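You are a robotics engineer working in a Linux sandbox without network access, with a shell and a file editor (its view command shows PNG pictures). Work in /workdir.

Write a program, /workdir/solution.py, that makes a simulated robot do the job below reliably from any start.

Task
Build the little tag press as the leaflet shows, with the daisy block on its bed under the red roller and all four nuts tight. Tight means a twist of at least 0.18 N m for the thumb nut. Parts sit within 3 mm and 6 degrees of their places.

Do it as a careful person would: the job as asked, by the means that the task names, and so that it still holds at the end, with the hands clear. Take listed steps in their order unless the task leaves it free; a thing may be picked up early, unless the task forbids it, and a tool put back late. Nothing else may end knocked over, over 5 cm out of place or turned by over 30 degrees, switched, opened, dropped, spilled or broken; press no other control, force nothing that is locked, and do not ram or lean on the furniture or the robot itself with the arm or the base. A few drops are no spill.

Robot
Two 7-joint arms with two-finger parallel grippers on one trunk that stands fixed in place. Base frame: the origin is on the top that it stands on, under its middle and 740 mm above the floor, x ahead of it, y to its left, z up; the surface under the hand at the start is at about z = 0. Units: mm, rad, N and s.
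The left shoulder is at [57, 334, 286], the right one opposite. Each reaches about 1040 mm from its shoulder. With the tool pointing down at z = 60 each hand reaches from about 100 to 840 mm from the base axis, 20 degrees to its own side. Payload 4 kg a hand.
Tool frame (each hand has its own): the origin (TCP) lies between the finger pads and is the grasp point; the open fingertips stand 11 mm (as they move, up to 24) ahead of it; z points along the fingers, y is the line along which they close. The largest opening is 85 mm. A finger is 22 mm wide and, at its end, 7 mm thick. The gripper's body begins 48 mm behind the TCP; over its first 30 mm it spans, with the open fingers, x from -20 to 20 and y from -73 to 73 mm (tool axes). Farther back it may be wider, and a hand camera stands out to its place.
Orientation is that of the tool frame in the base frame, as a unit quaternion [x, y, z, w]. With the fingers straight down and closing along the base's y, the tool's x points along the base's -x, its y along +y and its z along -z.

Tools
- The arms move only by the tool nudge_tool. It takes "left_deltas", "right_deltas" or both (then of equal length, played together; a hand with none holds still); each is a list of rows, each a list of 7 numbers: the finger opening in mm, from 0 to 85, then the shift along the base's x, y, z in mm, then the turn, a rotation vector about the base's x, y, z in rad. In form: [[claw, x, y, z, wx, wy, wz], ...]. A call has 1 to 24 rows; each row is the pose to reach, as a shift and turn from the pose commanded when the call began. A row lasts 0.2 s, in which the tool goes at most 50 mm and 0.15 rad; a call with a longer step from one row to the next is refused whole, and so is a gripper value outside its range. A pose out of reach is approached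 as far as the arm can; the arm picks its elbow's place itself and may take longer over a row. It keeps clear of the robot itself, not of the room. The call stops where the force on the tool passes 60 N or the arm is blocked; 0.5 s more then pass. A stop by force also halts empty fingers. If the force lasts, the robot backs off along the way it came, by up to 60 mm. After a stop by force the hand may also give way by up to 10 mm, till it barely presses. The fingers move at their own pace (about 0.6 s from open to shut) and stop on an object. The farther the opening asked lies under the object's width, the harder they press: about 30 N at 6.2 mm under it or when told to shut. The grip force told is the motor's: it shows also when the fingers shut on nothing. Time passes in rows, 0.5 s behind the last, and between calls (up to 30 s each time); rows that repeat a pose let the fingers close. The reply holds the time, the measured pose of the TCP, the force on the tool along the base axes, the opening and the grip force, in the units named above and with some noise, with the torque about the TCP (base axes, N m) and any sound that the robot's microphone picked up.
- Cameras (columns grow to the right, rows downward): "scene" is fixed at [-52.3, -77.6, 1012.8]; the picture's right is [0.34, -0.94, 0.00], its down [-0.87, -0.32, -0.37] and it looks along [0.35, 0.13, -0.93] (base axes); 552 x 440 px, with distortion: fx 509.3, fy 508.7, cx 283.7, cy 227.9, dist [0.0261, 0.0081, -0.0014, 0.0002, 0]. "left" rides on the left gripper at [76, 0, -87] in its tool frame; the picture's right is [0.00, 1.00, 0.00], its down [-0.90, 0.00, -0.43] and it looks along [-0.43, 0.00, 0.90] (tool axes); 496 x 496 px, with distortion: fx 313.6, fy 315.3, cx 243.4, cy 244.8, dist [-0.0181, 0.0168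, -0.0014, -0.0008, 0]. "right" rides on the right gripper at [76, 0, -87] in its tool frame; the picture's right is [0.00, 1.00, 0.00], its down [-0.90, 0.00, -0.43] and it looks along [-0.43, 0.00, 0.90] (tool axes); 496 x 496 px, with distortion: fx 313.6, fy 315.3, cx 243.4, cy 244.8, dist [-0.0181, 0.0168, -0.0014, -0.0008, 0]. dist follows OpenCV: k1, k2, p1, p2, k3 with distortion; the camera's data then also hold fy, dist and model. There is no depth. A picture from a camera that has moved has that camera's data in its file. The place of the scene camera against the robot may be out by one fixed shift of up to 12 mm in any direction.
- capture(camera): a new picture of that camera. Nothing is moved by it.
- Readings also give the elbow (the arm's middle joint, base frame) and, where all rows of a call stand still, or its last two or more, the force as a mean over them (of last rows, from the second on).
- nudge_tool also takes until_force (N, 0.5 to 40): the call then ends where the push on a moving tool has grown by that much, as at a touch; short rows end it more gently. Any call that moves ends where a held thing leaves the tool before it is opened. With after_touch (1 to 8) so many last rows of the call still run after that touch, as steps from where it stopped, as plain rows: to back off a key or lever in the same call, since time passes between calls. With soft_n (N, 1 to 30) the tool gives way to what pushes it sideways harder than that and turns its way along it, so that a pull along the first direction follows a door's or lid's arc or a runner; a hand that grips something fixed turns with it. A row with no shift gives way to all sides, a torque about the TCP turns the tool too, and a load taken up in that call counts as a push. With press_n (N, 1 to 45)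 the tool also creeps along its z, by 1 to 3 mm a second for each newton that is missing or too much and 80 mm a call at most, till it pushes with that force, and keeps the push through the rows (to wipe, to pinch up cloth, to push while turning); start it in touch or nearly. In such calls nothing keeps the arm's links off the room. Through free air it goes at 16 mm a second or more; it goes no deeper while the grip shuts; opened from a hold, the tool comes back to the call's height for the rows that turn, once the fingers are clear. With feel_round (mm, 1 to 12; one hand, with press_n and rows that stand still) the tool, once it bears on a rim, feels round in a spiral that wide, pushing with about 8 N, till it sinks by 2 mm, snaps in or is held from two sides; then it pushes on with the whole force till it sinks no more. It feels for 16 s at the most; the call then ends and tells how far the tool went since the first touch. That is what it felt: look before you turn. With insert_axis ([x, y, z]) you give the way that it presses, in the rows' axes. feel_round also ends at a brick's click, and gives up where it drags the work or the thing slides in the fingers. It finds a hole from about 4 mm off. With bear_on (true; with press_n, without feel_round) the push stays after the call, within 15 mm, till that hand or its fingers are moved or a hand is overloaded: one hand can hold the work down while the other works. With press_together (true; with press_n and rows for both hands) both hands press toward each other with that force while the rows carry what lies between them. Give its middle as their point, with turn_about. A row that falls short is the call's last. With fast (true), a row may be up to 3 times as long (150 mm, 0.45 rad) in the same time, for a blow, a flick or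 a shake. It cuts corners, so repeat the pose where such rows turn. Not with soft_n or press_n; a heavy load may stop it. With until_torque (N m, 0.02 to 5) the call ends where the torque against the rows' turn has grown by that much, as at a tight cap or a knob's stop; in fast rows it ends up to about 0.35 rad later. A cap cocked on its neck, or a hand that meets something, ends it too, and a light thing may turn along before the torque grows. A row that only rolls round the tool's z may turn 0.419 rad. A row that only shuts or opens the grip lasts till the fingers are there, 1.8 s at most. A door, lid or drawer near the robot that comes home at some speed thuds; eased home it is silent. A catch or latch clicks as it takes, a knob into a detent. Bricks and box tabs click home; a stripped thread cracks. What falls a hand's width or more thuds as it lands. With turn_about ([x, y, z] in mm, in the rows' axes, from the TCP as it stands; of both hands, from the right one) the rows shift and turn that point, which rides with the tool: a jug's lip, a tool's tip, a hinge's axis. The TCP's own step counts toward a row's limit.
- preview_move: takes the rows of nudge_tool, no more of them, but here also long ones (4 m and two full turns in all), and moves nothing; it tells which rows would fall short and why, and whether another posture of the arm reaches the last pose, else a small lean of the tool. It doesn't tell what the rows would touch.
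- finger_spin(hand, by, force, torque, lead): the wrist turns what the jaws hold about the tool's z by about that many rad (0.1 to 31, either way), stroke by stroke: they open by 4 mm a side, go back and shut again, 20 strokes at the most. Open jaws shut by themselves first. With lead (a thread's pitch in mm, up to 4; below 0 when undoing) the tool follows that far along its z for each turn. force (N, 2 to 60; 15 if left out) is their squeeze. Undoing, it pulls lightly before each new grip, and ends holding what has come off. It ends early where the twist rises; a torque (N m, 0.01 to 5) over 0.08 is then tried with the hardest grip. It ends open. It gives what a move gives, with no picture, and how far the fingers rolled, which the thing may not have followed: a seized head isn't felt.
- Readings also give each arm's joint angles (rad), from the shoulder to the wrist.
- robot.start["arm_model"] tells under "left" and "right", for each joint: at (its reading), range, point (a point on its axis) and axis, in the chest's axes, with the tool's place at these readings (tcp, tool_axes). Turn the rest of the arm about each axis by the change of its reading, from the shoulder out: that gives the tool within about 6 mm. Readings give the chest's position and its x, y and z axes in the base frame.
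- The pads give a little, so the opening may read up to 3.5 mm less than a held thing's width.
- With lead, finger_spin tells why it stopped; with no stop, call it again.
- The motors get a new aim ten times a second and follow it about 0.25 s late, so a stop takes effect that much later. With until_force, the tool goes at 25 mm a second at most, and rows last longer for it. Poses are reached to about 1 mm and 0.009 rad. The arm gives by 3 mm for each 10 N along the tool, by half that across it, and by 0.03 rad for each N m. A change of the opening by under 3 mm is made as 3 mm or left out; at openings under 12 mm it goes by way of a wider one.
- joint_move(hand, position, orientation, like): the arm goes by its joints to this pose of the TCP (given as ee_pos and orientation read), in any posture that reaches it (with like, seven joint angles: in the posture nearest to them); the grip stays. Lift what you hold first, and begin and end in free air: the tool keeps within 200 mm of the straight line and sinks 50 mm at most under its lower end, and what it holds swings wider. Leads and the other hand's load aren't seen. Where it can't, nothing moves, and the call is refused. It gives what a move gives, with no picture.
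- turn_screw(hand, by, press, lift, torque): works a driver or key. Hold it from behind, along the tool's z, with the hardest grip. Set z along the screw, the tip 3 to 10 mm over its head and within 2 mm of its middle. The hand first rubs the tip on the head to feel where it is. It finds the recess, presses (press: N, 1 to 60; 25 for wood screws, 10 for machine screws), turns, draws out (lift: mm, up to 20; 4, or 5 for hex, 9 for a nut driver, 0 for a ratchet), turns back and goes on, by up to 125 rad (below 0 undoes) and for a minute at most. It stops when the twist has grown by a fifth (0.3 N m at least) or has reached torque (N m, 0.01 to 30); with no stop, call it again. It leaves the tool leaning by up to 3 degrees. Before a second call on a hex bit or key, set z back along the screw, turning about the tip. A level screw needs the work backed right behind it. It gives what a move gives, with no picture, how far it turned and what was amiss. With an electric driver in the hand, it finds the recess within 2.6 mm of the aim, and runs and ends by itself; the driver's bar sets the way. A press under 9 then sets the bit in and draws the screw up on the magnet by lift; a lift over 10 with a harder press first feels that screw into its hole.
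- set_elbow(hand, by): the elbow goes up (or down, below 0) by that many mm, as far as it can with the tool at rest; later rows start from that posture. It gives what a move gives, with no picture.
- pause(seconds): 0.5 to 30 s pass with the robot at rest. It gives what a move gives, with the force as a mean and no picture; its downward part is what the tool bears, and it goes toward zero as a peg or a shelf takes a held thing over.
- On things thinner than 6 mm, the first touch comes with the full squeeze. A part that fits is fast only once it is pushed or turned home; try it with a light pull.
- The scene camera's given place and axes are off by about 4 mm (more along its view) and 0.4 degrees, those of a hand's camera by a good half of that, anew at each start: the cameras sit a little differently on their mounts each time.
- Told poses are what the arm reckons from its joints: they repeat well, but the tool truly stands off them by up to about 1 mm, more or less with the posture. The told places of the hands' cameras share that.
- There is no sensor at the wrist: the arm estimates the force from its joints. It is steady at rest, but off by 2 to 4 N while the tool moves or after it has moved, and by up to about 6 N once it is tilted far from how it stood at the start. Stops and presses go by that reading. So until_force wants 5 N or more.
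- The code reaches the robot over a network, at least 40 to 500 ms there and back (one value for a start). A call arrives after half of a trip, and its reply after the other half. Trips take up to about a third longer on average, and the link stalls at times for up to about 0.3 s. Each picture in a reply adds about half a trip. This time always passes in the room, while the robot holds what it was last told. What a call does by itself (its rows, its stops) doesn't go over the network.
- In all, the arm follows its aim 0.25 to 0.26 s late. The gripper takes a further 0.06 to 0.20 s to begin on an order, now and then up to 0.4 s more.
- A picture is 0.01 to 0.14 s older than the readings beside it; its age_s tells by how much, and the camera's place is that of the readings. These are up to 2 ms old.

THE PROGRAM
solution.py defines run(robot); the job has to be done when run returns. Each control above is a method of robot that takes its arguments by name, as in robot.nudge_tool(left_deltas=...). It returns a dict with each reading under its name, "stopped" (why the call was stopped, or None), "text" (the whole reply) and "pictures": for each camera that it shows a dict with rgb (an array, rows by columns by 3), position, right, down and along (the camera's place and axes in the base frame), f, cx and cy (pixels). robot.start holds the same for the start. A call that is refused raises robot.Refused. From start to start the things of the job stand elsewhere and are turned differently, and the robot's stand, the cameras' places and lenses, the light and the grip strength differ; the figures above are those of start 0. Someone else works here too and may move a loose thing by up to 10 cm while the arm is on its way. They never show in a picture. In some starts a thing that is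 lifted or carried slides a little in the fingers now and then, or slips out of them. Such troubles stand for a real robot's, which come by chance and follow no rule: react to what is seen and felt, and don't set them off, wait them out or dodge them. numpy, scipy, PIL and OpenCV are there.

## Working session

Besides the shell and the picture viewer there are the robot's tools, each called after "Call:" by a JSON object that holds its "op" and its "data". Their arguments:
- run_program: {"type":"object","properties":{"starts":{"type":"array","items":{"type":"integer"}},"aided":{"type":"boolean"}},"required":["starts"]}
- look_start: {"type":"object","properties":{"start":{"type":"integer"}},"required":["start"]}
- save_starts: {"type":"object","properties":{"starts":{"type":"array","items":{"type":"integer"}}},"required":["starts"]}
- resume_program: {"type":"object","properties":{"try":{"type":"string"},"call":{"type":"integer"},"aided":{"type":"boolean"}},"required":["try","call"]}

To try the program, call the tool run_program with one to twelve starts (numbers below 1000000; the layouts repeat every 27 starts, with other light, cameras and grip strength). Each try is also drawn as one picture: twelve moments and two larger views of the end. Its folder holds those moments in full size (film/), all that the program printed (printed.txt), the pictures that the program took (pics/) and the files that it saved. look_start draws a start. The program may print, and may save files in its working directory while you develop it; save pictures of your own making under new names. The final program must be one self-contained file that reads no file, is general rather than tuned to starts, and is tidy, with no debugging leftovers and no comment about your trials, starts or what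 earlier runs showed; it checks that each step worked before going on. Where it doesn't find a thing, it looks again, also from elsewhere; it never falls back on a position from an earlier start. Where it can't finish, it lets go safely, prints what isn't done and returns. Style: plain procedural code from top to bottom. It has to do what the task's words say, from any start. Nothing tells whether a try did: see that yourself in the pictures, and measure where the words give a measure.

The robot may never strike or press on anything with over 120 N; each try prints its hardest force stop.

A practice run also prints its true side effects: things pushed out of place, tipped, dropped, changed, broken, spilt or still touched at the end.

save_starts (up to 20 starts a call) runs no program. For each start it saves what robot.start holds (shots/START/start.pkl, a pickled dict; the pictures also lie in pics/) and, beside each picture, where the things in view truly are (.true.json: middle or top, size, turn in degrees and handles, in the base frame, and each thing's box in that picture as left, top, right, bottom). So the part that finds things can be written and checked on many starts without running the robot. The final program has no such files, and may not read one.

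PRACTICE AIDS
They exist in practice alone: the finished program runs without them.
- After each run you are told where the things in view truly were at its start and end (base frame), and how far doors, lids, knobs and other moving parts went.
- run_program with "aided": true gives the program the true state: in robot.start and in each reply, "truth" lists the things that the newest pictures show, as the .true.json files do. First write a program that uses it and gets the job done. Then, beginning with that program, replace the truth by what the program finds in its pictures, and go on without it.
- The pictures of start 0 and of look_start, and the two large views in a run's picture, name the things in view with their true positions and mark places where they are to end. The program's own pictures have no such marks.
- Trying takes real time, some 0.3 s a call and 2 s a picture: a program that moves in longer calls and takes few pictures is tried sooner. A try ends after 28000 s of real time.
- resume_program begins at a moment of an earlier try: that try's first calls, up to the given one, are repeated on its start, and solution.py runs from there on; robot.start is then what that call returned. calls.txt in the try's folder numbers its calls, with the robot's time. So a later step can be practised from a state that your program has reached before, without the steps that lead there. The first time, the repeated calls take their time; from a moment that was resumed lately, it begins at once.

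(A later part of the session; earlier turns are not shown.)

```bash
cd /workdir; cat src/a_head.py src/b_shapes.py
```

```text
"""Builds the tag press step by step, as its leaflet shows.

Every part is a small solid model. The hand cameras find the parts by colour and then measure them by
fitting the models' edges to the picture: on the table, in the fingers and on the press.
Poses are 4 x 4 matrices in the base frame, in mm and rad.
"""
import contextlib
import functools
import heapq
import itertools

import cv2
import numpy as np
from scipy.ndimage import gaussian_filter, map_coordinates, maximum_filter
from scipy.sparse import csr_matrix
from scipy.sparse.csgraph import dijkstra
from scipy.spatial import cKDTree
from scipy.spatial.transform import Rotation

PI = np.pi
BOTH = (-1, 1)
HANDS = ("left", "right")
UP = np.array([0.0, 0.0, 1.0])

state = {}


class Unfinished(Exception):
    """The job can't go on."""


class Slipped(Exception):
    """The fingers have lost their load."""


# ---------------------------------------------------------------- poses

def pose(shift=(0, 0, 0), turn=(0, 0, 0)):
    result = np.eye(4)
    result[:3, :3] = cv2.Rodrigues(np.array(turn, float))[0]
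    result[:3, 3] = shift
    return result


def flat(x, y, yaw=0.0, z=0.0):
    return pose((x, y, z), (0, 0, yaw))


def inverse(frame):
    return np.linalg.inv(frame)


def apply(frame, points):
    return np.asarray(points) @ frame[:3, :3].T + frame[:3, 3]


def raised(frame, height):
    return pose((0, 0, height)) @ frame


def yaw_of(frame):
    return np.arctan2(frame[1, 0], frame[0, 0])


def turn_between(start, end):
    return Rotation.from_matrix(end[:3, :3] @ start[:3, :3].T).as_rotvec()


def distance(one, other):
    return np.linalg.norm(one[:3, 3] - other[:3, 3])


def unit(vectors):
    return vectors / (np.linalg.norm(vectors, axis=-1, keepdims=True) + 1e-12)


def wrap(angle):
    return (angle + PI) % (2 * PI) - PI


def pointing_down(x, y, z, yaw):
    """A tool pose with the fingers straight down; the camera looks toward the direction yaw."""
    return flat(x, y, yaw, z) @ pose(turn=(0, PI, 0))


# ---------------------------------------------------------------- solid models
# A piece is (convex solids, edge samples). A solid is (planes, corners). An edge sample is a row of: point,
# tangent, the normals of the two faces that meet there, and a radius if it stands for the outline of a rod.

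def lifted(points, axis, height):
    return np.insert(np.atleast_2d(points).astype(float), axis, height, axis=1)


def edge(start, end, normal, other_normal, gap, radius=0.0):
    start, end = np.ravel(start), np.ravel(end)
    count = max(1, round(np.linalg.norm(end - start) / gap))
    rest = [*unit(end - start), *normal, *other_normal, radius]
    return [[*(start + (k + 0.5) / count * (end - start)), *rest] for k in range(count)]


def prism(corners, axis, span, gap=2.0):
    corners = np.array(corners, float)
    sides = unit(np.roll(corners, -1, 0) - corners)[:, ::-1] * (1, -1)
    sides *= np.sign(((corners - corners.mean(0)) * sides).sum(1))[:, None]
    normals, cap = lifted(sides, axis, 0), np.eye(3)[axis]
    low, high = lifted(corners, axis, min(span)), lifted(corners, axis, max(span))
    planes = np.vstack([np.c_[normals, (sides * corners).sum(1)], [*cap, max(span)], [*-cap, -min(span)]])
    samples = []
    for k in range(len(corners)):
        samples += edge(high[k - 1], high[k], normals[k - 1], cap, gap)
        samples += edge(low[k - 1], low[k], normals[k - 1], -cap, gap)
        samples += edge(low[k], high[k], normals[k], normals[k - 1], gap)
    return [(planes, np.vstack([low, high]))], samples


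def box(xs, ys, zs, gap=2.0):
    return prism([(xs[0], ys[0]), (xs[1], ys[0]), (xs[1], ys[1]), (xs[0], ys[1])], 2, zs, gap)


def circle(count):
    angles = np.arange(count) * 2 * PI / count
    return np.c_[np.cos(angles), np.sin(angles)]


def ring(middle, radius, axis, height, facing=1, rim=False):
    """A circle on a face: the mouth of a hole, or the rim of a rod."""
    spokes = circle(max(12, round(3.5 * radius)))
    cap = np.eye(3)[axis] * facing
    rows = zip(lifted(middle + radius * spokes, axis, height), lifted(spokes[:, ::-1] * (-1, 1), axis, 0),
               lifted(spokes, axis, 0))
    return [], [[*point, *tangent, *(spoke if rim else cap), *cap, 0] for point, tangent, spoke in rows]


def rod(middle, radius, axis, span, gap=2.0, rims=True):
    solids, _ = prism(middle + radius * circle(12), axis, span, 1e3)
    low, high = sorted(span)
    samples = []
    for side, height in zip(BOTH, (low, high)):
        samples += edge(lifted(middle, axis, low), lifted(middle, axis, high), [0] * 3, [0] * 3, gap, side * radius)
        samples += ring(middle, radius, axis, height, side, True)[1] if rims else []
    return solids, samples


def surface(solids, gap):
    """Points spread over the faces of these solids."""
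    points = []
    for _, corners in solids:
        low, high = np.split(corners, 2)
        outline = np.vstack([np.linspace(start, end, int(np.linalg.norm(end - start) / gap) + 1, endpoint=False)
                             for start, end in zip(low, np.roll(low, -1, 0))])
        centre, rise = low.mean(0), high[0] - low[0]
        points += [outline + part * rise for part in np.linspace(0, 1, int(np.linalg.norm(rise) / gap) + 2)]
        for part in np.arange(1, 0, -gap / np.linalg.norm(outline - centre, axis=1).max())[1:]:
            points += [centre + part * (outline - centre), centre + part * (outline - centre) + rise]
    points = np.vstack(points)
    return points[np.unique(np.round(points / (0.7 * gap)), axis=0, return_index=True)[1]]


def model(pieces, gap=6.0):
    """Joins pieces, leaving out the edges that lie inside or flush with another piece."""
    solids = [solid for piece in pieces for solid in piece[0]]
    edges = np.array([row for piece in pieces for row in piece[1]])
    points, first, second = edges[:, :3], edges[:, 6:9], edges[:, 9:12]
    cosine = (first * second).sum(1, keepdims=True)
    covered = np.zeros(len(edges), bool)
    for one, other in ((first, second), (second, first)):
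        probes = points + 0.1 * one - 0.1 * (other - cosine * one)
        for planes, _ in solids:
            covered |= np.all(probes @ planes[:, :3].T < planes[:, 3] - 1e-6, axis=1) & (edges[:, 12] == 0)
    corners = np.vstack([corners for _, corners in solids])
    middle = (corners.min(0) + corners.max(0)) / 2
    return {"solids": solids, "edges": edges[~covered], "corners": corners, "middle": middle,
            "half": corners.max(0) - middle, "radius": np.linalg.norm(corners - middle, axis=1).max(),
            "cloud": surface(solids, gap)}


def guide_block(height, web):
    """A block whose flanges slide over a side frame; web is what the axle's notch leaves of its middle."""
    pieces = [box((-5.5, 5.5), (-11, 11), web)]
    for a in BOTH:
        pieces.append(box((a * 5.5, a * 10.5), (-11, 11), (0, height)))
        pieces += [box((a * 10.5, a * 15), (b * 8.7, b * 11), (0, height)) for b in BOTH]
    return model(pieces)


def make_models():
    """Each part has its origin under its middle as it stands upright; the rollers' origin is on their axis."""
    base = [box((-99.7, 99.7), (-69.7, 69.7), (0, 16), 4)]
    frame = [box((-5.6, 5.6), (-8, 8), (0, 15))]
    bar = [box((-37, 37), (-8, 8), (0, 10))]
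    bed = [box((-80, 80), (-28, 28), (0, 10), 3)]
    rubber = [rod((0, 0), 16, 0, (-37.5, 37.5)), rod((0, 0), 5, 0, (-64, 64), 3, False)]
    for a in BOTH:
        base.append(box((a * 56.4, a * 67.7), (-30.6, 30.6), (16, 52), 3))
        for b in BOTH:
            base += [box((a * 56.4, a * 67.7), (b * 30.6, b * 34), (16, 58), 3),
                     rod((a * STUD[0], b * STUD[1]), 2.9, 2, (16, 136.5), 3, False),
                     ring((a * STUD[0], b * STUD[1]), 2, 2, STUD_TOP)]
        frame += [prism([(a * 37, 0), (a * 37, 100), (a * 12.8, 100), (a * 11.2, 97), (a * 11.2, 0)], 1, (-8, 8)),
                  prism([(a * 11.2, 0), (a * 11.2, 30), (a * 7.8, 30), (a * 5.6, 27.8), (a * 5.6, 0)], 1, (-8, 8)),
                  box((-19.5, 19.5), (a * 8, a * 14), (0, 3.5)), ring((a * STUD[0], 0), 3.65, 2, 100)]
        bar += [ring((a * STUD[0], 0), 3.8, 2, 10), ring((a * STUD[0], 0), 3.8, 2, 0, -1)]
        bed += [box((a * 25.8, a * 28.5), (-22.4, 22.4), (10, 14)), box((-25.8, 25.8), (a * 19.9, a * 22.4), (10, 14))]
        rubber.append(rod((0, 0), 14, 0, (a * 64, a * 80)))
    petal = np.array([(4, 0), (7.4, 3.5), (11.8, 3.5), (15.4, 0), (11.8, -3.5), (7.4, -3.5)])
    petals = [prism(petal @ [[c, s], [-s, c]], 2, (15, 17.5), 4) for c, s in circle(6)]
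    return {
        "base": model(base, 9), "frame": model(frame), "bar": model(bar), "bed": model(bed), "rubber": model(rubber),
        "steel": model([rod((0, 0), 14.7, 0, (-36.5, 36.5)), rod((0, 0), 7.5, 0, (-40, 40)),
                        rod((0, 0), 4.8, 0, (-58, 58), 1.5)]),
        "daisy": model([box((-25, 25), (-19, 19), (0, 15))] + petals),
        "bearing": guide_block(50.5, (0, 44.5)),
        "pressure": guide_block(18.7, (4, 18.7)),
        "nut": model([rod((0, 0), 12.85, 2, (5, 15)), rod((0, 0), 8, 2, (0, 5)),
                      ring((0, 0), 3.1, 2, 15), ring((0, 0), 3.1, 2, 0, -1)]),
        "rest": model([box((-35, 35), (-60, 60), (0, 8), 4)], 9),
        "leaflet": model([prism([(0, 2), (2.5, 0), (152.5, 261), (150, 263)], 1, (-210, 210), 8)], 16),
        "easels": model([prism([(10, 0), (150, 245), (200, 0)], 1, (-210, 210), 1e3),
                         prism([(225, 0), (255, 275), (300, 275), (460, 0)], 1, (-340, 340), 1e3)], 25),
        "stand": model([rod((0, 0), 50, 2, (0, 90), 1e3), box((-110, 80), (-28, 28), (90, 115), 1e3),
                        prism([(-25, 115), (22, 115), (-160, 800), (-207, 800)], 1, (-22, 22), 1e3),
                        *(rod((60, a * 330), 49, 2, (0, 335), 1e3) for a in BOTH)], 16),
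    }


STUD = (27.0, 50.0)
STUD_TOP = 138.0
MODELS = make_models()
```

```bash
cd /workdir; cat src/c_camera.py
```

```text
# ---------------------------------------------------------------- cameras and edge fitting

MOUNT = np.array([[0, -0.90264, -0.43040, 75.8], [1, 0, 0, 0], [0, -0.43040, 0.90264, -86.3], [0, 0, 0, 1]])
PAD_EDGES = [((11, 49.5, -23), (11, 49.5, 3), 12), ((11, 44.4, -23), (11, 44.4, 3), 12),
             ((9.5, 45, 10.6), (9.5, 48, 10.6), 8), ((11, 45, -25.7), (11, 48.3, -25.7), 6),
             ((-4, 42.5, 11.05), (4, 42.5, 11.05), 10), ((-10.25, 42.5, -10), (-10.25, 42.5, 2), 10)]


def fingertip(opening):
    """How far the fingertips stand ahead of the TCP."""
    return np.interp(opening, (0, 16, 30, 45, 56, 66, 74, 85), (24, 23.8, 23, 21.3, 19.3, 17, 14.7, 11))


def finger_solids(opening):
    """The fingers as they hide things from their hand's camera, in the tool frame."""
    inner, tip = opening / 2, fingertip(opening)
    pieces = [box((-22, 22), (-40, 40), (-70, -46), 1e3)]
    for a in BOTH:
        pieces += [box((-12, 12), (a * (inner - 0.4), a * (inner + 9)), (tip - 39, tip + 0.8), 1e3),
                   box((-9, 9), (a * (inner + 7), a * (inner + 16)), (tip - 39, tip - 4), 1e3),
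                   box((-20, 20), (a * (inner * 0.6), a * 75), (-70, tip - 41), 1e3)]
    return {"solids": [piece[0][0] for piece in pieces]}


def make_view(picture, camera):
    return {"rgb": picture["rgb"], "camera": camera, "focal": np.array([picture["f"], picture["fy"]]),
            "centre": np.array([picture["cx"], picture["cy"]]), "dist": np.array(picture["dist"], float),
            "image": cv2.GaussianBlur(picture["rgb"].astype(np.float32), (0, 0), 0.7), "blockers": []}


def hand_view(picture, position, opening, mount):
    tool = np.eye(4)
    axes = np.column_stack([picture["right"], picture["down"], picture["along"]]) @ MOUNT[:3, :3].T
    tool[:3, :3], tool[:3, 3] = Rotation.from_matrix(axes).as_matrix(), position
    view = make_view(picture, tool @ mount)
    view.update(tool=tool, opening=opening, blockers=[(finger_solids(opening), tool)])
    return view


def project(view, points):
    local = (np.asarray(points) - view["camera"][:3, 3]) @ view["camera"][:3, :3]
    depth = np.maximum(local[..., 2], 1.0)
    x, y = local[..., 0] / depth, local[..., 1] / depth
    k1, k2, p1, p2 = view["dist"][:4]
    square = np.minimum(x * x + y * y, 4.0)
    gain = 1 + k1 * square + k2 * square ** 2
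    bent = np.stack([x * gain + 2 * p1 * x * y + p2 * (square + 2 * x * x),
                     y * gain + 2 * p2 * x * y + p1 * (square + 2 * y * y)], -1)
    return bent * view["focal"] + view["centre"]


def on_level(view, pixels, height):
    """Where the rays through these pixels meet the level plane at that height."""
    matrix = np.array([[view["focal"][0], 0, view["centre"][0]], [0, view["focal"][1], view["centre"][1]], [0, 0, 1]])
    straight = cv2.undistortPoints(np.reshape(pixels, (-1, 1, 2)).astype(float), matrix, view["dist"])[:, 0]
    rays = np.c_[straight, np.ones(len(straight))] @ view["camera"][:3, :3].T
    eye = view["camera"][:3, 3]
    return eye + rays * ((height - eye[2]) / np.minimum(rays[:, 2:], -0.02))


def in_picture(view, pixels, border=3):
    return np.all((pixels >= border) & (pixels < np.array(view["rgb"].shape[1::-1]) - border), axis=-1)


def sample(image, pixels):
    pixels = np.asarray(pixels, np.float32)
    return cv2.remap(image, pixels[..., 0], pixels[..., 1], cv2.INTER_CUBIC, borderMode=cv2.BORDER_REPLICATE)


def hidden(points, eye, things):
    """Which points are hidden from the eye by these (model, pose) pairs."""
    result = np.zeros(len(points), bool)
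    for shape, frame in things:
        back = inverse(frame)
        local, local_eye = apply(back, points), apply(back, eye)
        for planes, _ in shape["solids"]:
            at_point = planes[:, 3:] - 0.12 - planes[:, :3] @ local.T
            at_eye = (planes[:, 3] - 0.12 - planes[:, :3] @ local_eye)[:, None]
            rate = at_point - at_eye
            along = at_point / np.where(np.abs(rate) < 1e-9, 1e-9, rate)
            result |= np.where(rate < 0, along, 0).max(0).clip(0) < np.where(rate >= 0, along, 1).min(0).clip(None, 1)
    return result


def silhouette(view, things):
    """A mask of the pixels that these (model, pose) pairs cover."""
    mask = np.zeros(view["rgb"].shape[:2], np.uint8)
    for shape, frame in things:
        for _, corners in shape["solids"]:
            corners = apply(frame, corners)
            depth = (corners - view["camera"][:3, 3]) @ view["camera"][:3, 2] - 20
            if depth.min() < 0:
                front, back = np.nonzero(np.outer(depth > 0, depth <= 0))
                part = (depth[front] / (depth[front] - depth[back]))[:, None]
                corners = np.vstack([corners[depth > 0], corners[front] + part * (corners[back] - corners[front])])
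            if len(corners):
                pixels = np.round(np.clip(project(view, corners), -9000, 9000) * 4).astype(np.int32)
                cv2.fillConvexPoly(mask, cv2.convexHull(pixels), 1, shift=2)
    return mask


def edge_points(edges, frame, eye):
    """The edge samples in the base frame, a rod's outline set to where the eye sees it."""
    points, tangents, radius = apply(frame, edges[:, :3]), edges[:, 3:6] @ frame[:3, :3].T, edges[:, 12:]
    toward = eye - points
    toward -= tangents * (toward * tangents).sum(1, keepdims=True)
    sine = radius / np.maximum(np.linalg.norm(toward, axis=1, keepdims=True), 20)
    toward = unit(toward)
    return points + radius * (np.sqrt(1 - sine ** 2) * np.cross(tangents, toward) + sine * toward), tangents


def edge_pixels(view, points, tangents):
    """Pixels, edge normals in the picture, and pixels per mm along the edge."""
    pixels = project(view, points)
    run = project(view, points + 0.1 * tangents) - pixels
    return pixels, unit(run)[:, ::-1] * (-1, 1), np.linalg.norm(run, axis=1) * 10


def visible_edges(view, shape, frame, others=()):
    edges, eye = shape["edges"], view["camera"][:3, 3]
    points, tangents = edge_points(edges, frame, eye)
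    pixels, _, stretch = edge_pixels(view, points, tangents)
    scale = view["focal"][0] / np.linalg.norm(points - eye, axis=1)
    keep = in_picture(view, pixels) & (stretch > 0.2 * scale)
    keep[keep] = ~hidden(points[keep], eye, [(shape, frame), *others, *view["blockers"]])
    return edges[keep]


def nearest_edge(view, pixels, normals, reach):
    """For each sample: how far along its normal the picture has an edge, and how strong that is."""
    steps = np.arange(-reach - 1.5, reach + 1.51, 0.5)
    line = pixels[:, None] + steps[None, :, None] * normals[:, None]
    sideways = (normals[:, ::-1] * (-1, 1))[:, None]
    profile = sum(sample(view["image"], line + k * sideways) for k in (-1, 0, 1)) / 3
    slope = np.linalg.norm(profile[:, 2:] - profile[:, :-2], axis=2)
    before, here, after, steps = slope[:, :-2], slope[:, 1:-1], slope[:, 2:], steps[2:-2]
    peaks = (here >= before) & (here > after) & (here > 2.5)
    merit = np.where(peaks, np.sqrt(here) * np.exp(-0.5 * (steps / reach) ** 2), 0)
    best = (np.arange(len(pixels)), merit.argmax(1))
    offset = steps[best[1]] + 0.25 * (before - after)[best] / np.minimum((before - 2 * here + after)[best], -1e-6)
    return np.where(peaks[best], offset, reach), np.where(peaks[best], here[best], 0)


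def crowded(pixels, normals):
    """Which samples have a second edge running so close by that the two blur into one."""
    one, other = cKDTree(pixels).query_pairs(4, output_type="ndarray").T
    apart = np.abs(((pixels[one] - pixels[other]) * normals[one]).sum(1))
    close = (np.abs((normals[one] * normals[other]).sum(1)) > 0.9) & (apart > 0.7) & (apart < 2.6)
    result = np.zeros(len(pixels), bool)
    result[one[close]] = result[other[close]] = True
    return result


def edge_errors(view, seen, things, axes, reach):
    """For the seen edge samples: how their pixels move with the axes, their offsets, weights, and which are found."""
    eye, along = view["camera"][:3, 3], view["camera"][:3, 2]
    samples = [edge_points(edges, frame, eye) for edges, (_, frame) in zip(seen, things)]
    points, tangents = (np.vstack(column) for column in zip(*samples))
    pixels, normals, _ = edge_pixels(view, points, tangents)
    offset, strength = nearest_edge(view, pixels, normals, reach)
    trust = np.minimum(strength / 15, 1) ** 2 / (1 + (offset / (0.3 * reach)) ** 2)
    if reach <= 3:
        trust[crowded(pixels, normals)] *= 0.15
    depth = ((points - eye) @ along)[:, None]
    across = normals @ view["camera"][:3, :2].T
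    slope = view["focal"][0] / depth * (across - along * ((points - eye) * across).sum(1, keepdims=True) / depth)
    rows = np.c_[slope @ axes[:3, :3], np.cross(points - axes[:3, 3], slope) @ axes[:3, :3]]
    return rows, offset, trust, (np.abs(offset) < 0.9) & (strength > 4)


def fit(views, things, spread, axes=None, others=(), reaches=(6, 4, 3, 2, 2, 1.5)):
    """Moves (model, pose) pairs as one body till their edges lie on those in the pictures.

    spread is how far they may be off along and about the axes. Returns the motion, the share of the
    visible edge samples that were found, and the number of those samples.
    """
    axes = pose(things[0][1][:3, 3]) if axes is None else axes
    change, motion, weights = np.zeros(6), np.eye(4), 1 / np.array(spread, float) ** 2
    for step, reach in enumerate(reaches):
        moved = [(shape, motion @ frame) for shape, frame in things]
        if step in (0, 3):
            seen = [[visible_edges(view, *thing, [*moved[:k], *moved[k + 1:], *others])
                     for k, thing in enumerate(moved)] for view in views]
        errors = [edge_errors(view, edges, moved, axes, reach)
                  for view, edges in zip(views, seen) if sum(map(len, edges)) >= 12]
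        if not errors:
            return motion, 0.0, 0
        rows, offset, trust, found = map(np.concatenate, zip(*errors))
        change += np.linalg.solve(rows.T @ (rows * trust[:, None]) + np.diag(weights),
                                  rows.T @ (trust * offset) - weights * change)
        motion = axes @ pose(change[:3], change[3:]) @ inverse(axes)
    return motion, float(found.mean()), len(found)


def best_fit(views, things, starts, spread, axes, others, enough=1.0):
    """Fits from several starts, given as motions along the axes, since near edges can be taken for each other.

    Returns the best share of edges found, and the motion that gives it.
    """
    fits = []
    for start in starts:
        start = axes @ start @ inverse(axes)
        motion, share, count = fit(views, [(shape, start @ frame) for shape, frame in things], spread, axes, others)
        fits.append((share * min(1, count / 25), motion @ start))
        if fits[-1][0] > enough:
            break
    return max(fits, key=lambda entry: entry[0])


def edges_explained(view, shape, frame):
    """How many small squares of the picture hold an edge that a thing at this pose accounts for."""
    points, tangents = edge_points(visible_edges(view, shape, frame), frame, view["camera"][:3, 3])
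    if len(points) < 12:
        return 0
    pixels, normals, _ = edge_pixels(view, points, tangents)
    offset, strength = nearest_edge(view, pixels, normals, 1.5)
    return len(np.unique(pixels[(np.abs(offset) < 0.9) & (strength > 4)] // 6, axis=0))


def calibrate(view):
    """The camera's true place on its hand, from where it sees the open fingers' pads, and how well they fit."""
    rows = [row for a in BOTH for start, end, count in PAD_EDGES
            for row in edge(np.multiply(start, (1, a, 1)), np.multiply(end, (1, a, 1)), UP, UP,
                            np.linalg.norm(np.subtract(end, start)) / count)]
    pads = {"solids": [], "edges": np.array(rows)}
    view = {**view, "camera": MOUNT, "blockers": []}
    points = pads["edges"][:, :3]
    _, normals, _ = edge_pixels(view, points, pads["edges"][:, 3:6])
    across = np.arange(-4.5, 4.6, 0.4)
    shifts = np.array(list(itertools.product(across, across, np.arange(-9, 9.1, 1.0)))) @ MOUNT[:3, :3].T
    pixels = project(view, points + shifts[:, None])
    contrast = np.linalg.norm(sample(view["image"], pixels + normals) - sample(view["image"], pixels - normals), axis=2)
    rough = pose(shifts[np.sqrt(contrast).mean(1).argmax()])
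    motion, share, _ = fit([view], [(pads, rough)], (5, 5, 5, 1e-4, 1e-4, 0.003), pose(), (), (2.5, 2, 2, 1.5, 1.5))
    return inverse(motion @ rough) @ MOUNT, share
```

```bash
cd /workdir; cat src/d_find.py
```

```text
# ---------------------------------------------------------------- finding things in pictures

# Ranges of warmth, pinkness and brightness, as log ratios to the table's colour.
COLOURS = {
    "table": ((-0.08, 0.08), (-0.07, 0.07), (-0.7, 0.5)), "base": ((0.06, 0.3), (-0.08, 0.08), (-2, -0.25)),
    "frame": ((0.25, 0.88), (0.28, 1), (-1.3, 0.5)), "rubber": ((0.8, 1.6), (0.3, 0.9), (-1.5, 0.3)),
    "bearing": ((0.2, 0.58), (-0.16, 0.02), (-0.75, 0.6)), "pressure": ((0.13, 0.42), (-0.1, 0.1), (-2.5, -0.4)),
    "bar": ((0.09, 0.36), (-0.09, 0.07), (-0.45, 0.9)), "steel": ((0.09, 0.42), (-0.06, 0.17), (-0.7, 0.9)),
    "bed": ((0.16, 0.42), (-0.08, 0.05), (-0.05, 0.8)), "daisy": ((0.42, 1), (-0.27, -0.02), (-0.9, 0.4)),
    "nut": ((0.45, 2.2), (-1.2, -0.21), (-1.4, 0.8)),
}

# The least warmth that the bright parts keep where a picture is overexposed.
PALE_IN_GLARE = {"bed": 0.03, "bar": 0.03, "steel": 0.03, "bearing": 0.08, "daisy": 0.15, "nut": 0.15}


def tones(view):
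    """The picture as warmth, pinkness and brightness against the table, the bluest large thing in it."""
    if "tones" not in view:
        logs = np.log(view["image"] + 4)
        grid = np.mgrid[4:logs.shape[1]:8, 4:logs.shape[0]:8].reshape(2, -1).T
        ground = on_level(view, grid, 0)
        near = (np.abs(ground[:, 0] - 435) < 430) & (np.abs(ground[:, 1]) < 600)
        shown = silhouette(view, view["blockers"])[grid[:, 1], grid[:, 0]] == 0
        colours = logs[grid[:, 1], grid[:, 0]][shown & near if (shown & near).sum() > 200 else shown]
        colours = colours[colours.mean(1) > np.percentile(colours.mean(1), 15)]
        order = np.argsort(colours[:, 2] - colours[:, 0])
        logs -= np.median(colours[order[int(0.75 * len(order)):int(0.97 * len(order))]], 0)
        view["tones"] = logs @ np.array([[1, 1, 1 / 3], [0, -2, 1 / 3], [-1, 1, 1 / 3]], np.float32)
    return view["tones"]


def colour_map(view, kind, others=()):
    """1 where the picture has this kind's colour, -1 where it has not, 0 where the fingers or these others show."""
    mask = cv2.inRange(tones(view), *np.transpose(COLOURS[kind]))
    if view.get("any colour"):
        mask = cv2.erode(~cv2.inRange(tones(view), *np.transpose(COLOURS["table"])), None)
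    elif kind in ("base", "pressure"):
        mask |= cv2.inRange(tones(view), (-0.2, -0.15, -5), (0.45, 0.15, -0.9))
    elif kind in PALE_IN_GLARE:
        mask[(view["image"][..., 0] > 240) & (tones(view)[..., 0] > PALE_IN_GLARE[kind])] = 255
    result = cv2.medianBlur(mask, 3) / np.float32(127.5) - 1
    result[silhouette(view, [*view["blockers"], *others]) > 0] = 0
    return result


def window(view, colours, kind, frame, size=72):
    """A small view round a thing, and the colour map as that view sees it."""
    middle = apply(frame, MODELS[kind]["middle"])
    scale = 0.3 * size * np.linalg.norm(middle - view["camera"][:3, 3]) / (view["focal"][0] * MODELS[kind]["radius"])
    offset = size / 2 - scale * project(view, middle)
    small = cv2.warpAffine(colours, np.c_[scale * np.eye(2), offset], (size, size))
    return {**view, "focal": view["focal"] * scale, "centre": view["centre"] * scale + offset, "rgb": small}, small


def stencil(view, kind, frame):
    """Weights that are positive on a thing's coloured body and negative on a rim round it."""
    solids = MODELS[kind]["solids"]
    inside = silhouette(view, [({"solids": solids[:1] if kind == "rubber" else solids}, frame)])
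    rim = cv2.dilate(inside, np.ones((7, 7), np.uint8)) - inside
    return np.float32(0.6 * inside / max(inside.sum(), 1) - 0.4 * rim / max(rim.sum(), 1))


def colour_match(view, colours, kind, frame):
    small_view, small = window(view, colours, kind, frame)
    return float((stencil(small_view, kind, frame) * small).sum())


def slide_onto_colour(view, colours, kind, frame):
    """Shifts a thing level to where its silhouette best covers its colour. Returns the match and the pose."""
    small_view, small = window(view, colours, kind, frame)
    scores = cv2.matchTemplate(np.pad(small, 14), stencil(small_view, kind, frame), cv2.TM_CCORR)
    _, best, _, corner = cv2.minMaxLoc(scores)
    middle = apply(frame, MODELS[kind]["middle"])
    moved = on_level(small_view, project(small_view, middle) + corner - 14, middle[2])[0]
    return best, pose(moved - middle) @ frame


def settle(view, kind, frame, others=(), slack=4.0, lean=1e-4):
    """Fits a resting thing to the picture. Returns its pose and the share of its edges that were found."""
    middle = pose(apply(frame, MODELS[kind]["middle"]))
    spin = 1e-4 if kind == "nut" and abs(frame[2, 2]) > 0.9 else slack / 40
    spread = (slack, slack, 0.02 + 30 * lean, lean, lean, spin)
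    scale = view["focal"][0] / distance(middle, view["camera"])
    reach = np.clip(slack * scale, 2.5, 8)
    motion, share, count = fit([view], [(MODELS[kind], frame)], spread, middle, others,
                               (reach, 0.7 * reach, max(0.5 * reach, 2), 2, 2, 1.5))
    return motion @ frame, share * min(1, count / 40)


def patches(colours):
    """The area and centre of each coloured patch, also of those that hang on another by a thin neck."""
    found = []
    for neck in (1, 5, 11):
        mask = cv2.morphologyEx(np.uint8(colours > 0), cv2.MORPH_OPEN, np.ones((neck, neck), np.uint8))
        _, _, boxes, centres = cv2.connectedComponentsWithStats(mask)
        for area, centre in zip(boxes[1:, 4], centres[1:]):
            if area > 25 and all(np.linalg.norm(centre - other) > 0.4 * area ** 0.5 for _, other in found):
                found.append((area, centre))
    return found


def sightings(view, kind, rests, others=(), wanted=lambda place: True):
    """Things of this kind that the picture may show, in these resting poses, as (merit, pose), the best first."""
    colours, shape = colour_map(view, kind, others), MODELS[kind]
    found = []
    for area, centre in patches(colours):
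        for rest in rests:
            height = apply(rest, shape["middle"])[2]
            place = on_level(view, centre, height)[0]
            scale = view["focal"][0] / np.linalg.norm(place - view["camera"][:3, 3])
            if not (0.12 < area / (scale * shape["radius"]) ** 2 < 9 and wanted(place)):
                continue
            standing = abs(rest[2, 2]) > 0.9
            yaws = [0] if kind == "nut" and standing else np.arange(0, PI if standing else 2 * PI, PI / 12)
            centred = pose(-apply(rest, shape["middle"])) @ rest
            tried = [slide_onto_colour(view, colours, kind, pose(place, yaw * UP) @ centred) for yaw in yaws]
            for match, frame in sorted(tried, key=lambda entry: -entry[0])[:2]:
                if match > 0.3:
                    frame = slide_onto_colour(view, colours, kind, frame)[1]
                    frame, share = settle(view, kind, frame, others)
                    found.append((share * colour_match(view, colours, kind, frame), frame))
    return sorted(found, key=lambda entry: -entry[0])


def well_shown(view, kind, frame, others=()):
    """Whether most of a thing would be in this picture."""
    points = apply(frame, MODELS[kind]["edges"][::7, :3])
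    shown = in_picture(view, project(view, points)) & ((points - view["camera"][:3, 3]) @ view["camera"][:3, 2] > 30)
    return shown.mean() > 0.7 and (shown & ~hidden(points, view["camera"][:3, 3], [*view["blockers"], *others])).mean() > 0.7


def best_sightings(views, kind, rests, others=(), wanted=lambda place: True):
    """The sightings of a kind in several pictures, each judged in all pictures that should show it."""
    found = sorted((entry for view in views for entry in sightings(view, kind, rests, others, wanted)),
                   key=lambda entry: -entry[0])
    colours = [colour_map(view, kind, others) for view in views]
    judged = []
    for merit, frame in found:
        if merit < 0.35 * found[0][0] or any(distance(frame, other) < 15 for _, other in judged):
            continue
        merits = [merit]
        for view, colour in zip(views, colours):
            if well_shown(view, kind, frame, others):
                fitted, share = settle(view, kind, frame, others)
                merits.append(max(share * colour_match(view, colour, kind, fitted), 0))
        judged.append(((max(merits) + sum(merits[1:]) / (len(merits) - 0.5)) / 2, frame))
    return sorted(judged, key=lambda entry: -entry[0])


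def colour_volume(views, kind, corner, size, others):
    """Rates the voxels of a box from -1 to 1 by how well the pictures agree that this kind's colour is there."""
    points = corner + VOXEL * np.moveaxis(np.indices(size), 0, -1).reshape(size[0], -1, 3)
    twins = [thing for thing in others if thing[0] is MODELS[kind]]
    votes = []
    for view in views:
        pixels = project(view, points)
        ahead = (points - view["camera"][:3, 3]) @ view["camera"][:3, 2] > 50
        votes.append(sample(colour_map(view, kind, twins), pixels).clip(-1, 1) * (in_picture(view, pixels) & ahead))
    likely = np.max(votes, 0) > 0.3
    for view, vote in zip(views, votes):
        vote[likely] *= ~hidden(points[likely], view["camera"][:3, 3], others)
    return np.where(likely, np.mean(votes + np.minimum(votes, 0), 0).clip(-1, 1), -1).reshape(size)


def coloured_body(kind):
    """Some points of a part that have its colour, about the part's middle."""
    cloud = MODELS[kind]["cloud"] - MODELS[kind]["middle"]
    cloud = cloud[np.abs(cloud[:, 0]) < 38] if kind in ("steel", "rubber") else cloud
    return cloud[np.random.default_rng(0).permutation(len(cloud))[:120]]


def poses_in_volume(volume, corner, kind, middle):
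    """Poses of any tilt near a middle that put a part where the volume is rated best, by a random climb."""
    random, body, shape = np.random.default_rng(0), 0.92 * coloured_body(kind), MODELS[kind]
    turns, middles = Rotation.random(3000, random).as_matrix(), middle + random.normal(0, shape["radius"] / 6, (3000, 3))
    ratings = np.full(len(turns), -np.inf)
    for stride in np.geomspace(0.3, 0.03, 40):
        new_turns = Rotation.from_rotvec(random.normal(0, stride, middles.shape)).as_matrix() @ turns
        new_middles = middles + random.normal(0, 16 * stride, middles.shape)
        cells = (new_turns @ body.T + (new_middles - corner)[:, :, None]) / VOXEL
        new_ratings = map_coordinates(volume, cells.swapaxes(0, 1), order=1, cval=-1).mean(1)
        better = new_ratings > ratings
        turns[better], middles[better], ratings[better] = new_turns[better], new_middles[better], new_ratings[better]
        kept = np.argsort(-ratings)[:max(300, int(0.8 * len(ratings)))]
        turns, middles, ratings = turns[kept], middles[kept], ratings[kept]
    spreads = (turns * (shape["half"] / shape["radius"]) ** 2) @ turns.swapaxes(1, 2)
    features = np.c_[spreads.reshape(-1, 9) / 0.06, middles / 5]
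    chosen = []
    for k in np.flatnonzero(ratings > max(0.05, ratings[0] - 0.25)):
        if len(chosen) < 16 and all(np.linalg.norm(features[k] - features[other]) > 1 for other in chosen):
            chosen.append(k)
    return [pose(middles[k], Rotation.from_matrix(turns[k]).as_rotvec()) @ pose(turn=(flip, 0, 0)) @ pose(-shape["middle"])
            for k in chosen for flip in (0, PI)]


def coloured_places(views, kind, near, reach, others):
    """The colour volume round a place, its corner, and the middles of its clumps, the best first."""
    corner = np.array([near[0] - reach, near[1] - reach, 0])
    volume = colour_volume(views, kind, corner, (2 * reach // VOXEL, 2 * reach // VOXEL, 200 // VOXEL), others)
    sigma = MODELS[kind]["radius"] / (2.5 * VOXEL)
    density = gaussian_filter(np.maximum(volume - 0.3, 0), sigma, mode="constant")
    peaks = np.argwhere((density == maximum_filter(density, 7)) & (density > max(0.01, 0.25 * density.max())))
    return volume, corner, sorted(corner + VOXEL * peaks, key=lambda peak: -density[tuple((peak - corner).astype(int) // VOXEL)])


def evidence(views, kind, frame, others):
    """How far the edges found outweigh those missed, and the share found times the share of right colour."""
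    weight = found = count = coloured = 0
    points = apply(frame, coloured_body(kind) + MODELS[kind]["middle"])
    for view in views:
        motion, share, samples = fit([view], [(MODELS[kind], frame)], (1, 1, 1, 0.004, 0.004, 0.01), None, others, (2.5, 2, 1.5))
        pixels = project(view, apply(motion, points))
        shown = in_picture(view, pixels) & ~hidden(points, view["camera"][:3, 3], [*others, *view["blockers"]])
        coloured += (sample(colour_map(view, kind), pixels[None])[0][shown] > 0).sum()
        weight, found, count = weight + shown.sum(), found + share * samples, count + samples
    return found - 0.5 * count, found / max(count, 60) * min(1, 0.3 + coloured / max(weight, 1))


def fit_freely(views, kind, frame, others):
    middle = pose(apply(frame, MODELS[kind]["middle"]))
    for reaches in ((8, 6, 5, 4, 3, 3), (4, 3, 2.5, 2, 2, 2)):
        frame = fit(views, [(MODELS[kind], frame)], (4, 4, 4, 0.15, 0.15, 0.15), middle, others, reaches)[0] @ frame
    return frame


def seen_through(views, points):
    """For each point: 1 if some picture shows the table behind it, -1 if they show only other things, else 0."""
    bare, covered = np.zeros(points.shape[:-1], bool), np.zeros(points.shape[:-1], bool)
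    for view in views:
        pixels = project(view, points)
        ahead = (points - view["camera"][:3, 3]) @ view["camera"][:3, 2] > 50
        colour = sample(colour_map(view, "table"), pixels) * (in_picture(view, pixels) & ahead)
        bare |= colour > 0.5
        covered |= colour < -0.5
    return np.where(bare, 1, -covered.astype(int))


def cell_of(points):
    """The indices into the ground map of these places."""
    cells = np.round((np.asarray(points)[..., :2] - GROUND[0, 0, :2]) / CELL).astype(int)
    return tuple(np.moveaxis(np.clip(cells, 0, np.array(GROUND.shape[:2]) - 1), -1, 0))


def fit_leaflet(views, rough):
    """The share of the leaflet's edges that the pictures show near a rough pose, and its pose there."""
    near = sorted(views, key=lambda view: len(visible_edges(view, MODELS["leaflet"], rough)))[-3:]
    offsets = itertools.product((0, 10, 20), (-14, 0, 14), (-0.04, 0, 0.04), near)
    fitted = [settle(view, "leaflet", rough @ flat(x, y, yaw), slack=8)[0] for x, y, yaw, view in offsets]
    return max(((np.mean([settle(view, "leaflet", frame, slack=2)[1] for view in near]), frame) for frame in fitted),
               key=lambda entry: entry[0])


def find_leaflet(views, base):
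    """The pose of the leaflet's foot edge, x pointing away from the base, with nothing tall between the two."""
    ranges = np.arange(0, 2 * PI, 0.05), np.arange(90, 450, 8), np.arange(-450, 451, 12)
    yaws, ahead, aside = (axis.ravel() for axis in np.meshgrid(*ranges))
    forward = np.c_[np.cos(yaws), np.sin(yaws)]
    sideways = forward[:, ::-1] * (-1, 1)
    feet = base[:2, 3] + ahead[:, None] * forward + aside[:, None] * sideways
    scores = np.zeros(len(feet))
    for height in (0, 80, 160):
        clear = seen_through(views, GROUND + height * UP)
        probes = [(14, y, -1) for y in range(-195, 196, 39)] + [(-14, y, 1) for y in range(-195, 196, 39)]
        probes += [(x, a * y, sign) for x in (14, 35) for a in BOTH for y, sign in ((196, -1), (226, 1))]
        probes += [(x, y, 1) for x in (-80, -160) for y in range(-195, 196, 78) if height]
        for x, y, sign in probes:
            seen = clear[cell_of(feet + (x + height * LEAFLET_LEAN) * forward + y * sideways)]
            scores += sign * (np.minimum(seen, 0) if x < -50 else seen)
    candidates = []
    for _ in range(3):
        best = scores.argmax()
        share, frame = fit_leaflet(views, flat(*feet[best], yaws[best]))
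        candidates.append((scores[best] + 40 * share, frame))
        scores[(np.linalg.norm(feet - feet[best], axis=1) < 100) & (np.abs(wrap(yaws - yaws[best])) < 0.4)] = -np.inf
    note("leaflet", [(round(rating), vec(frame)[[0, 1, 5]].round().tolist()) for rating, frame in candidates])  #DEV
    return max(candidates, key=lambda entry: entry[0])[1]


SURE = 0.31
CELL, VOXEL = 5, 4
GROUND = np.dstack([*np.mgrid[-250:1100:CELL, -800:800:CELL], np.zeros((1350 // CELL, 1600 // CELL))])
LEAFLET_LEAN = 150 / 263
```

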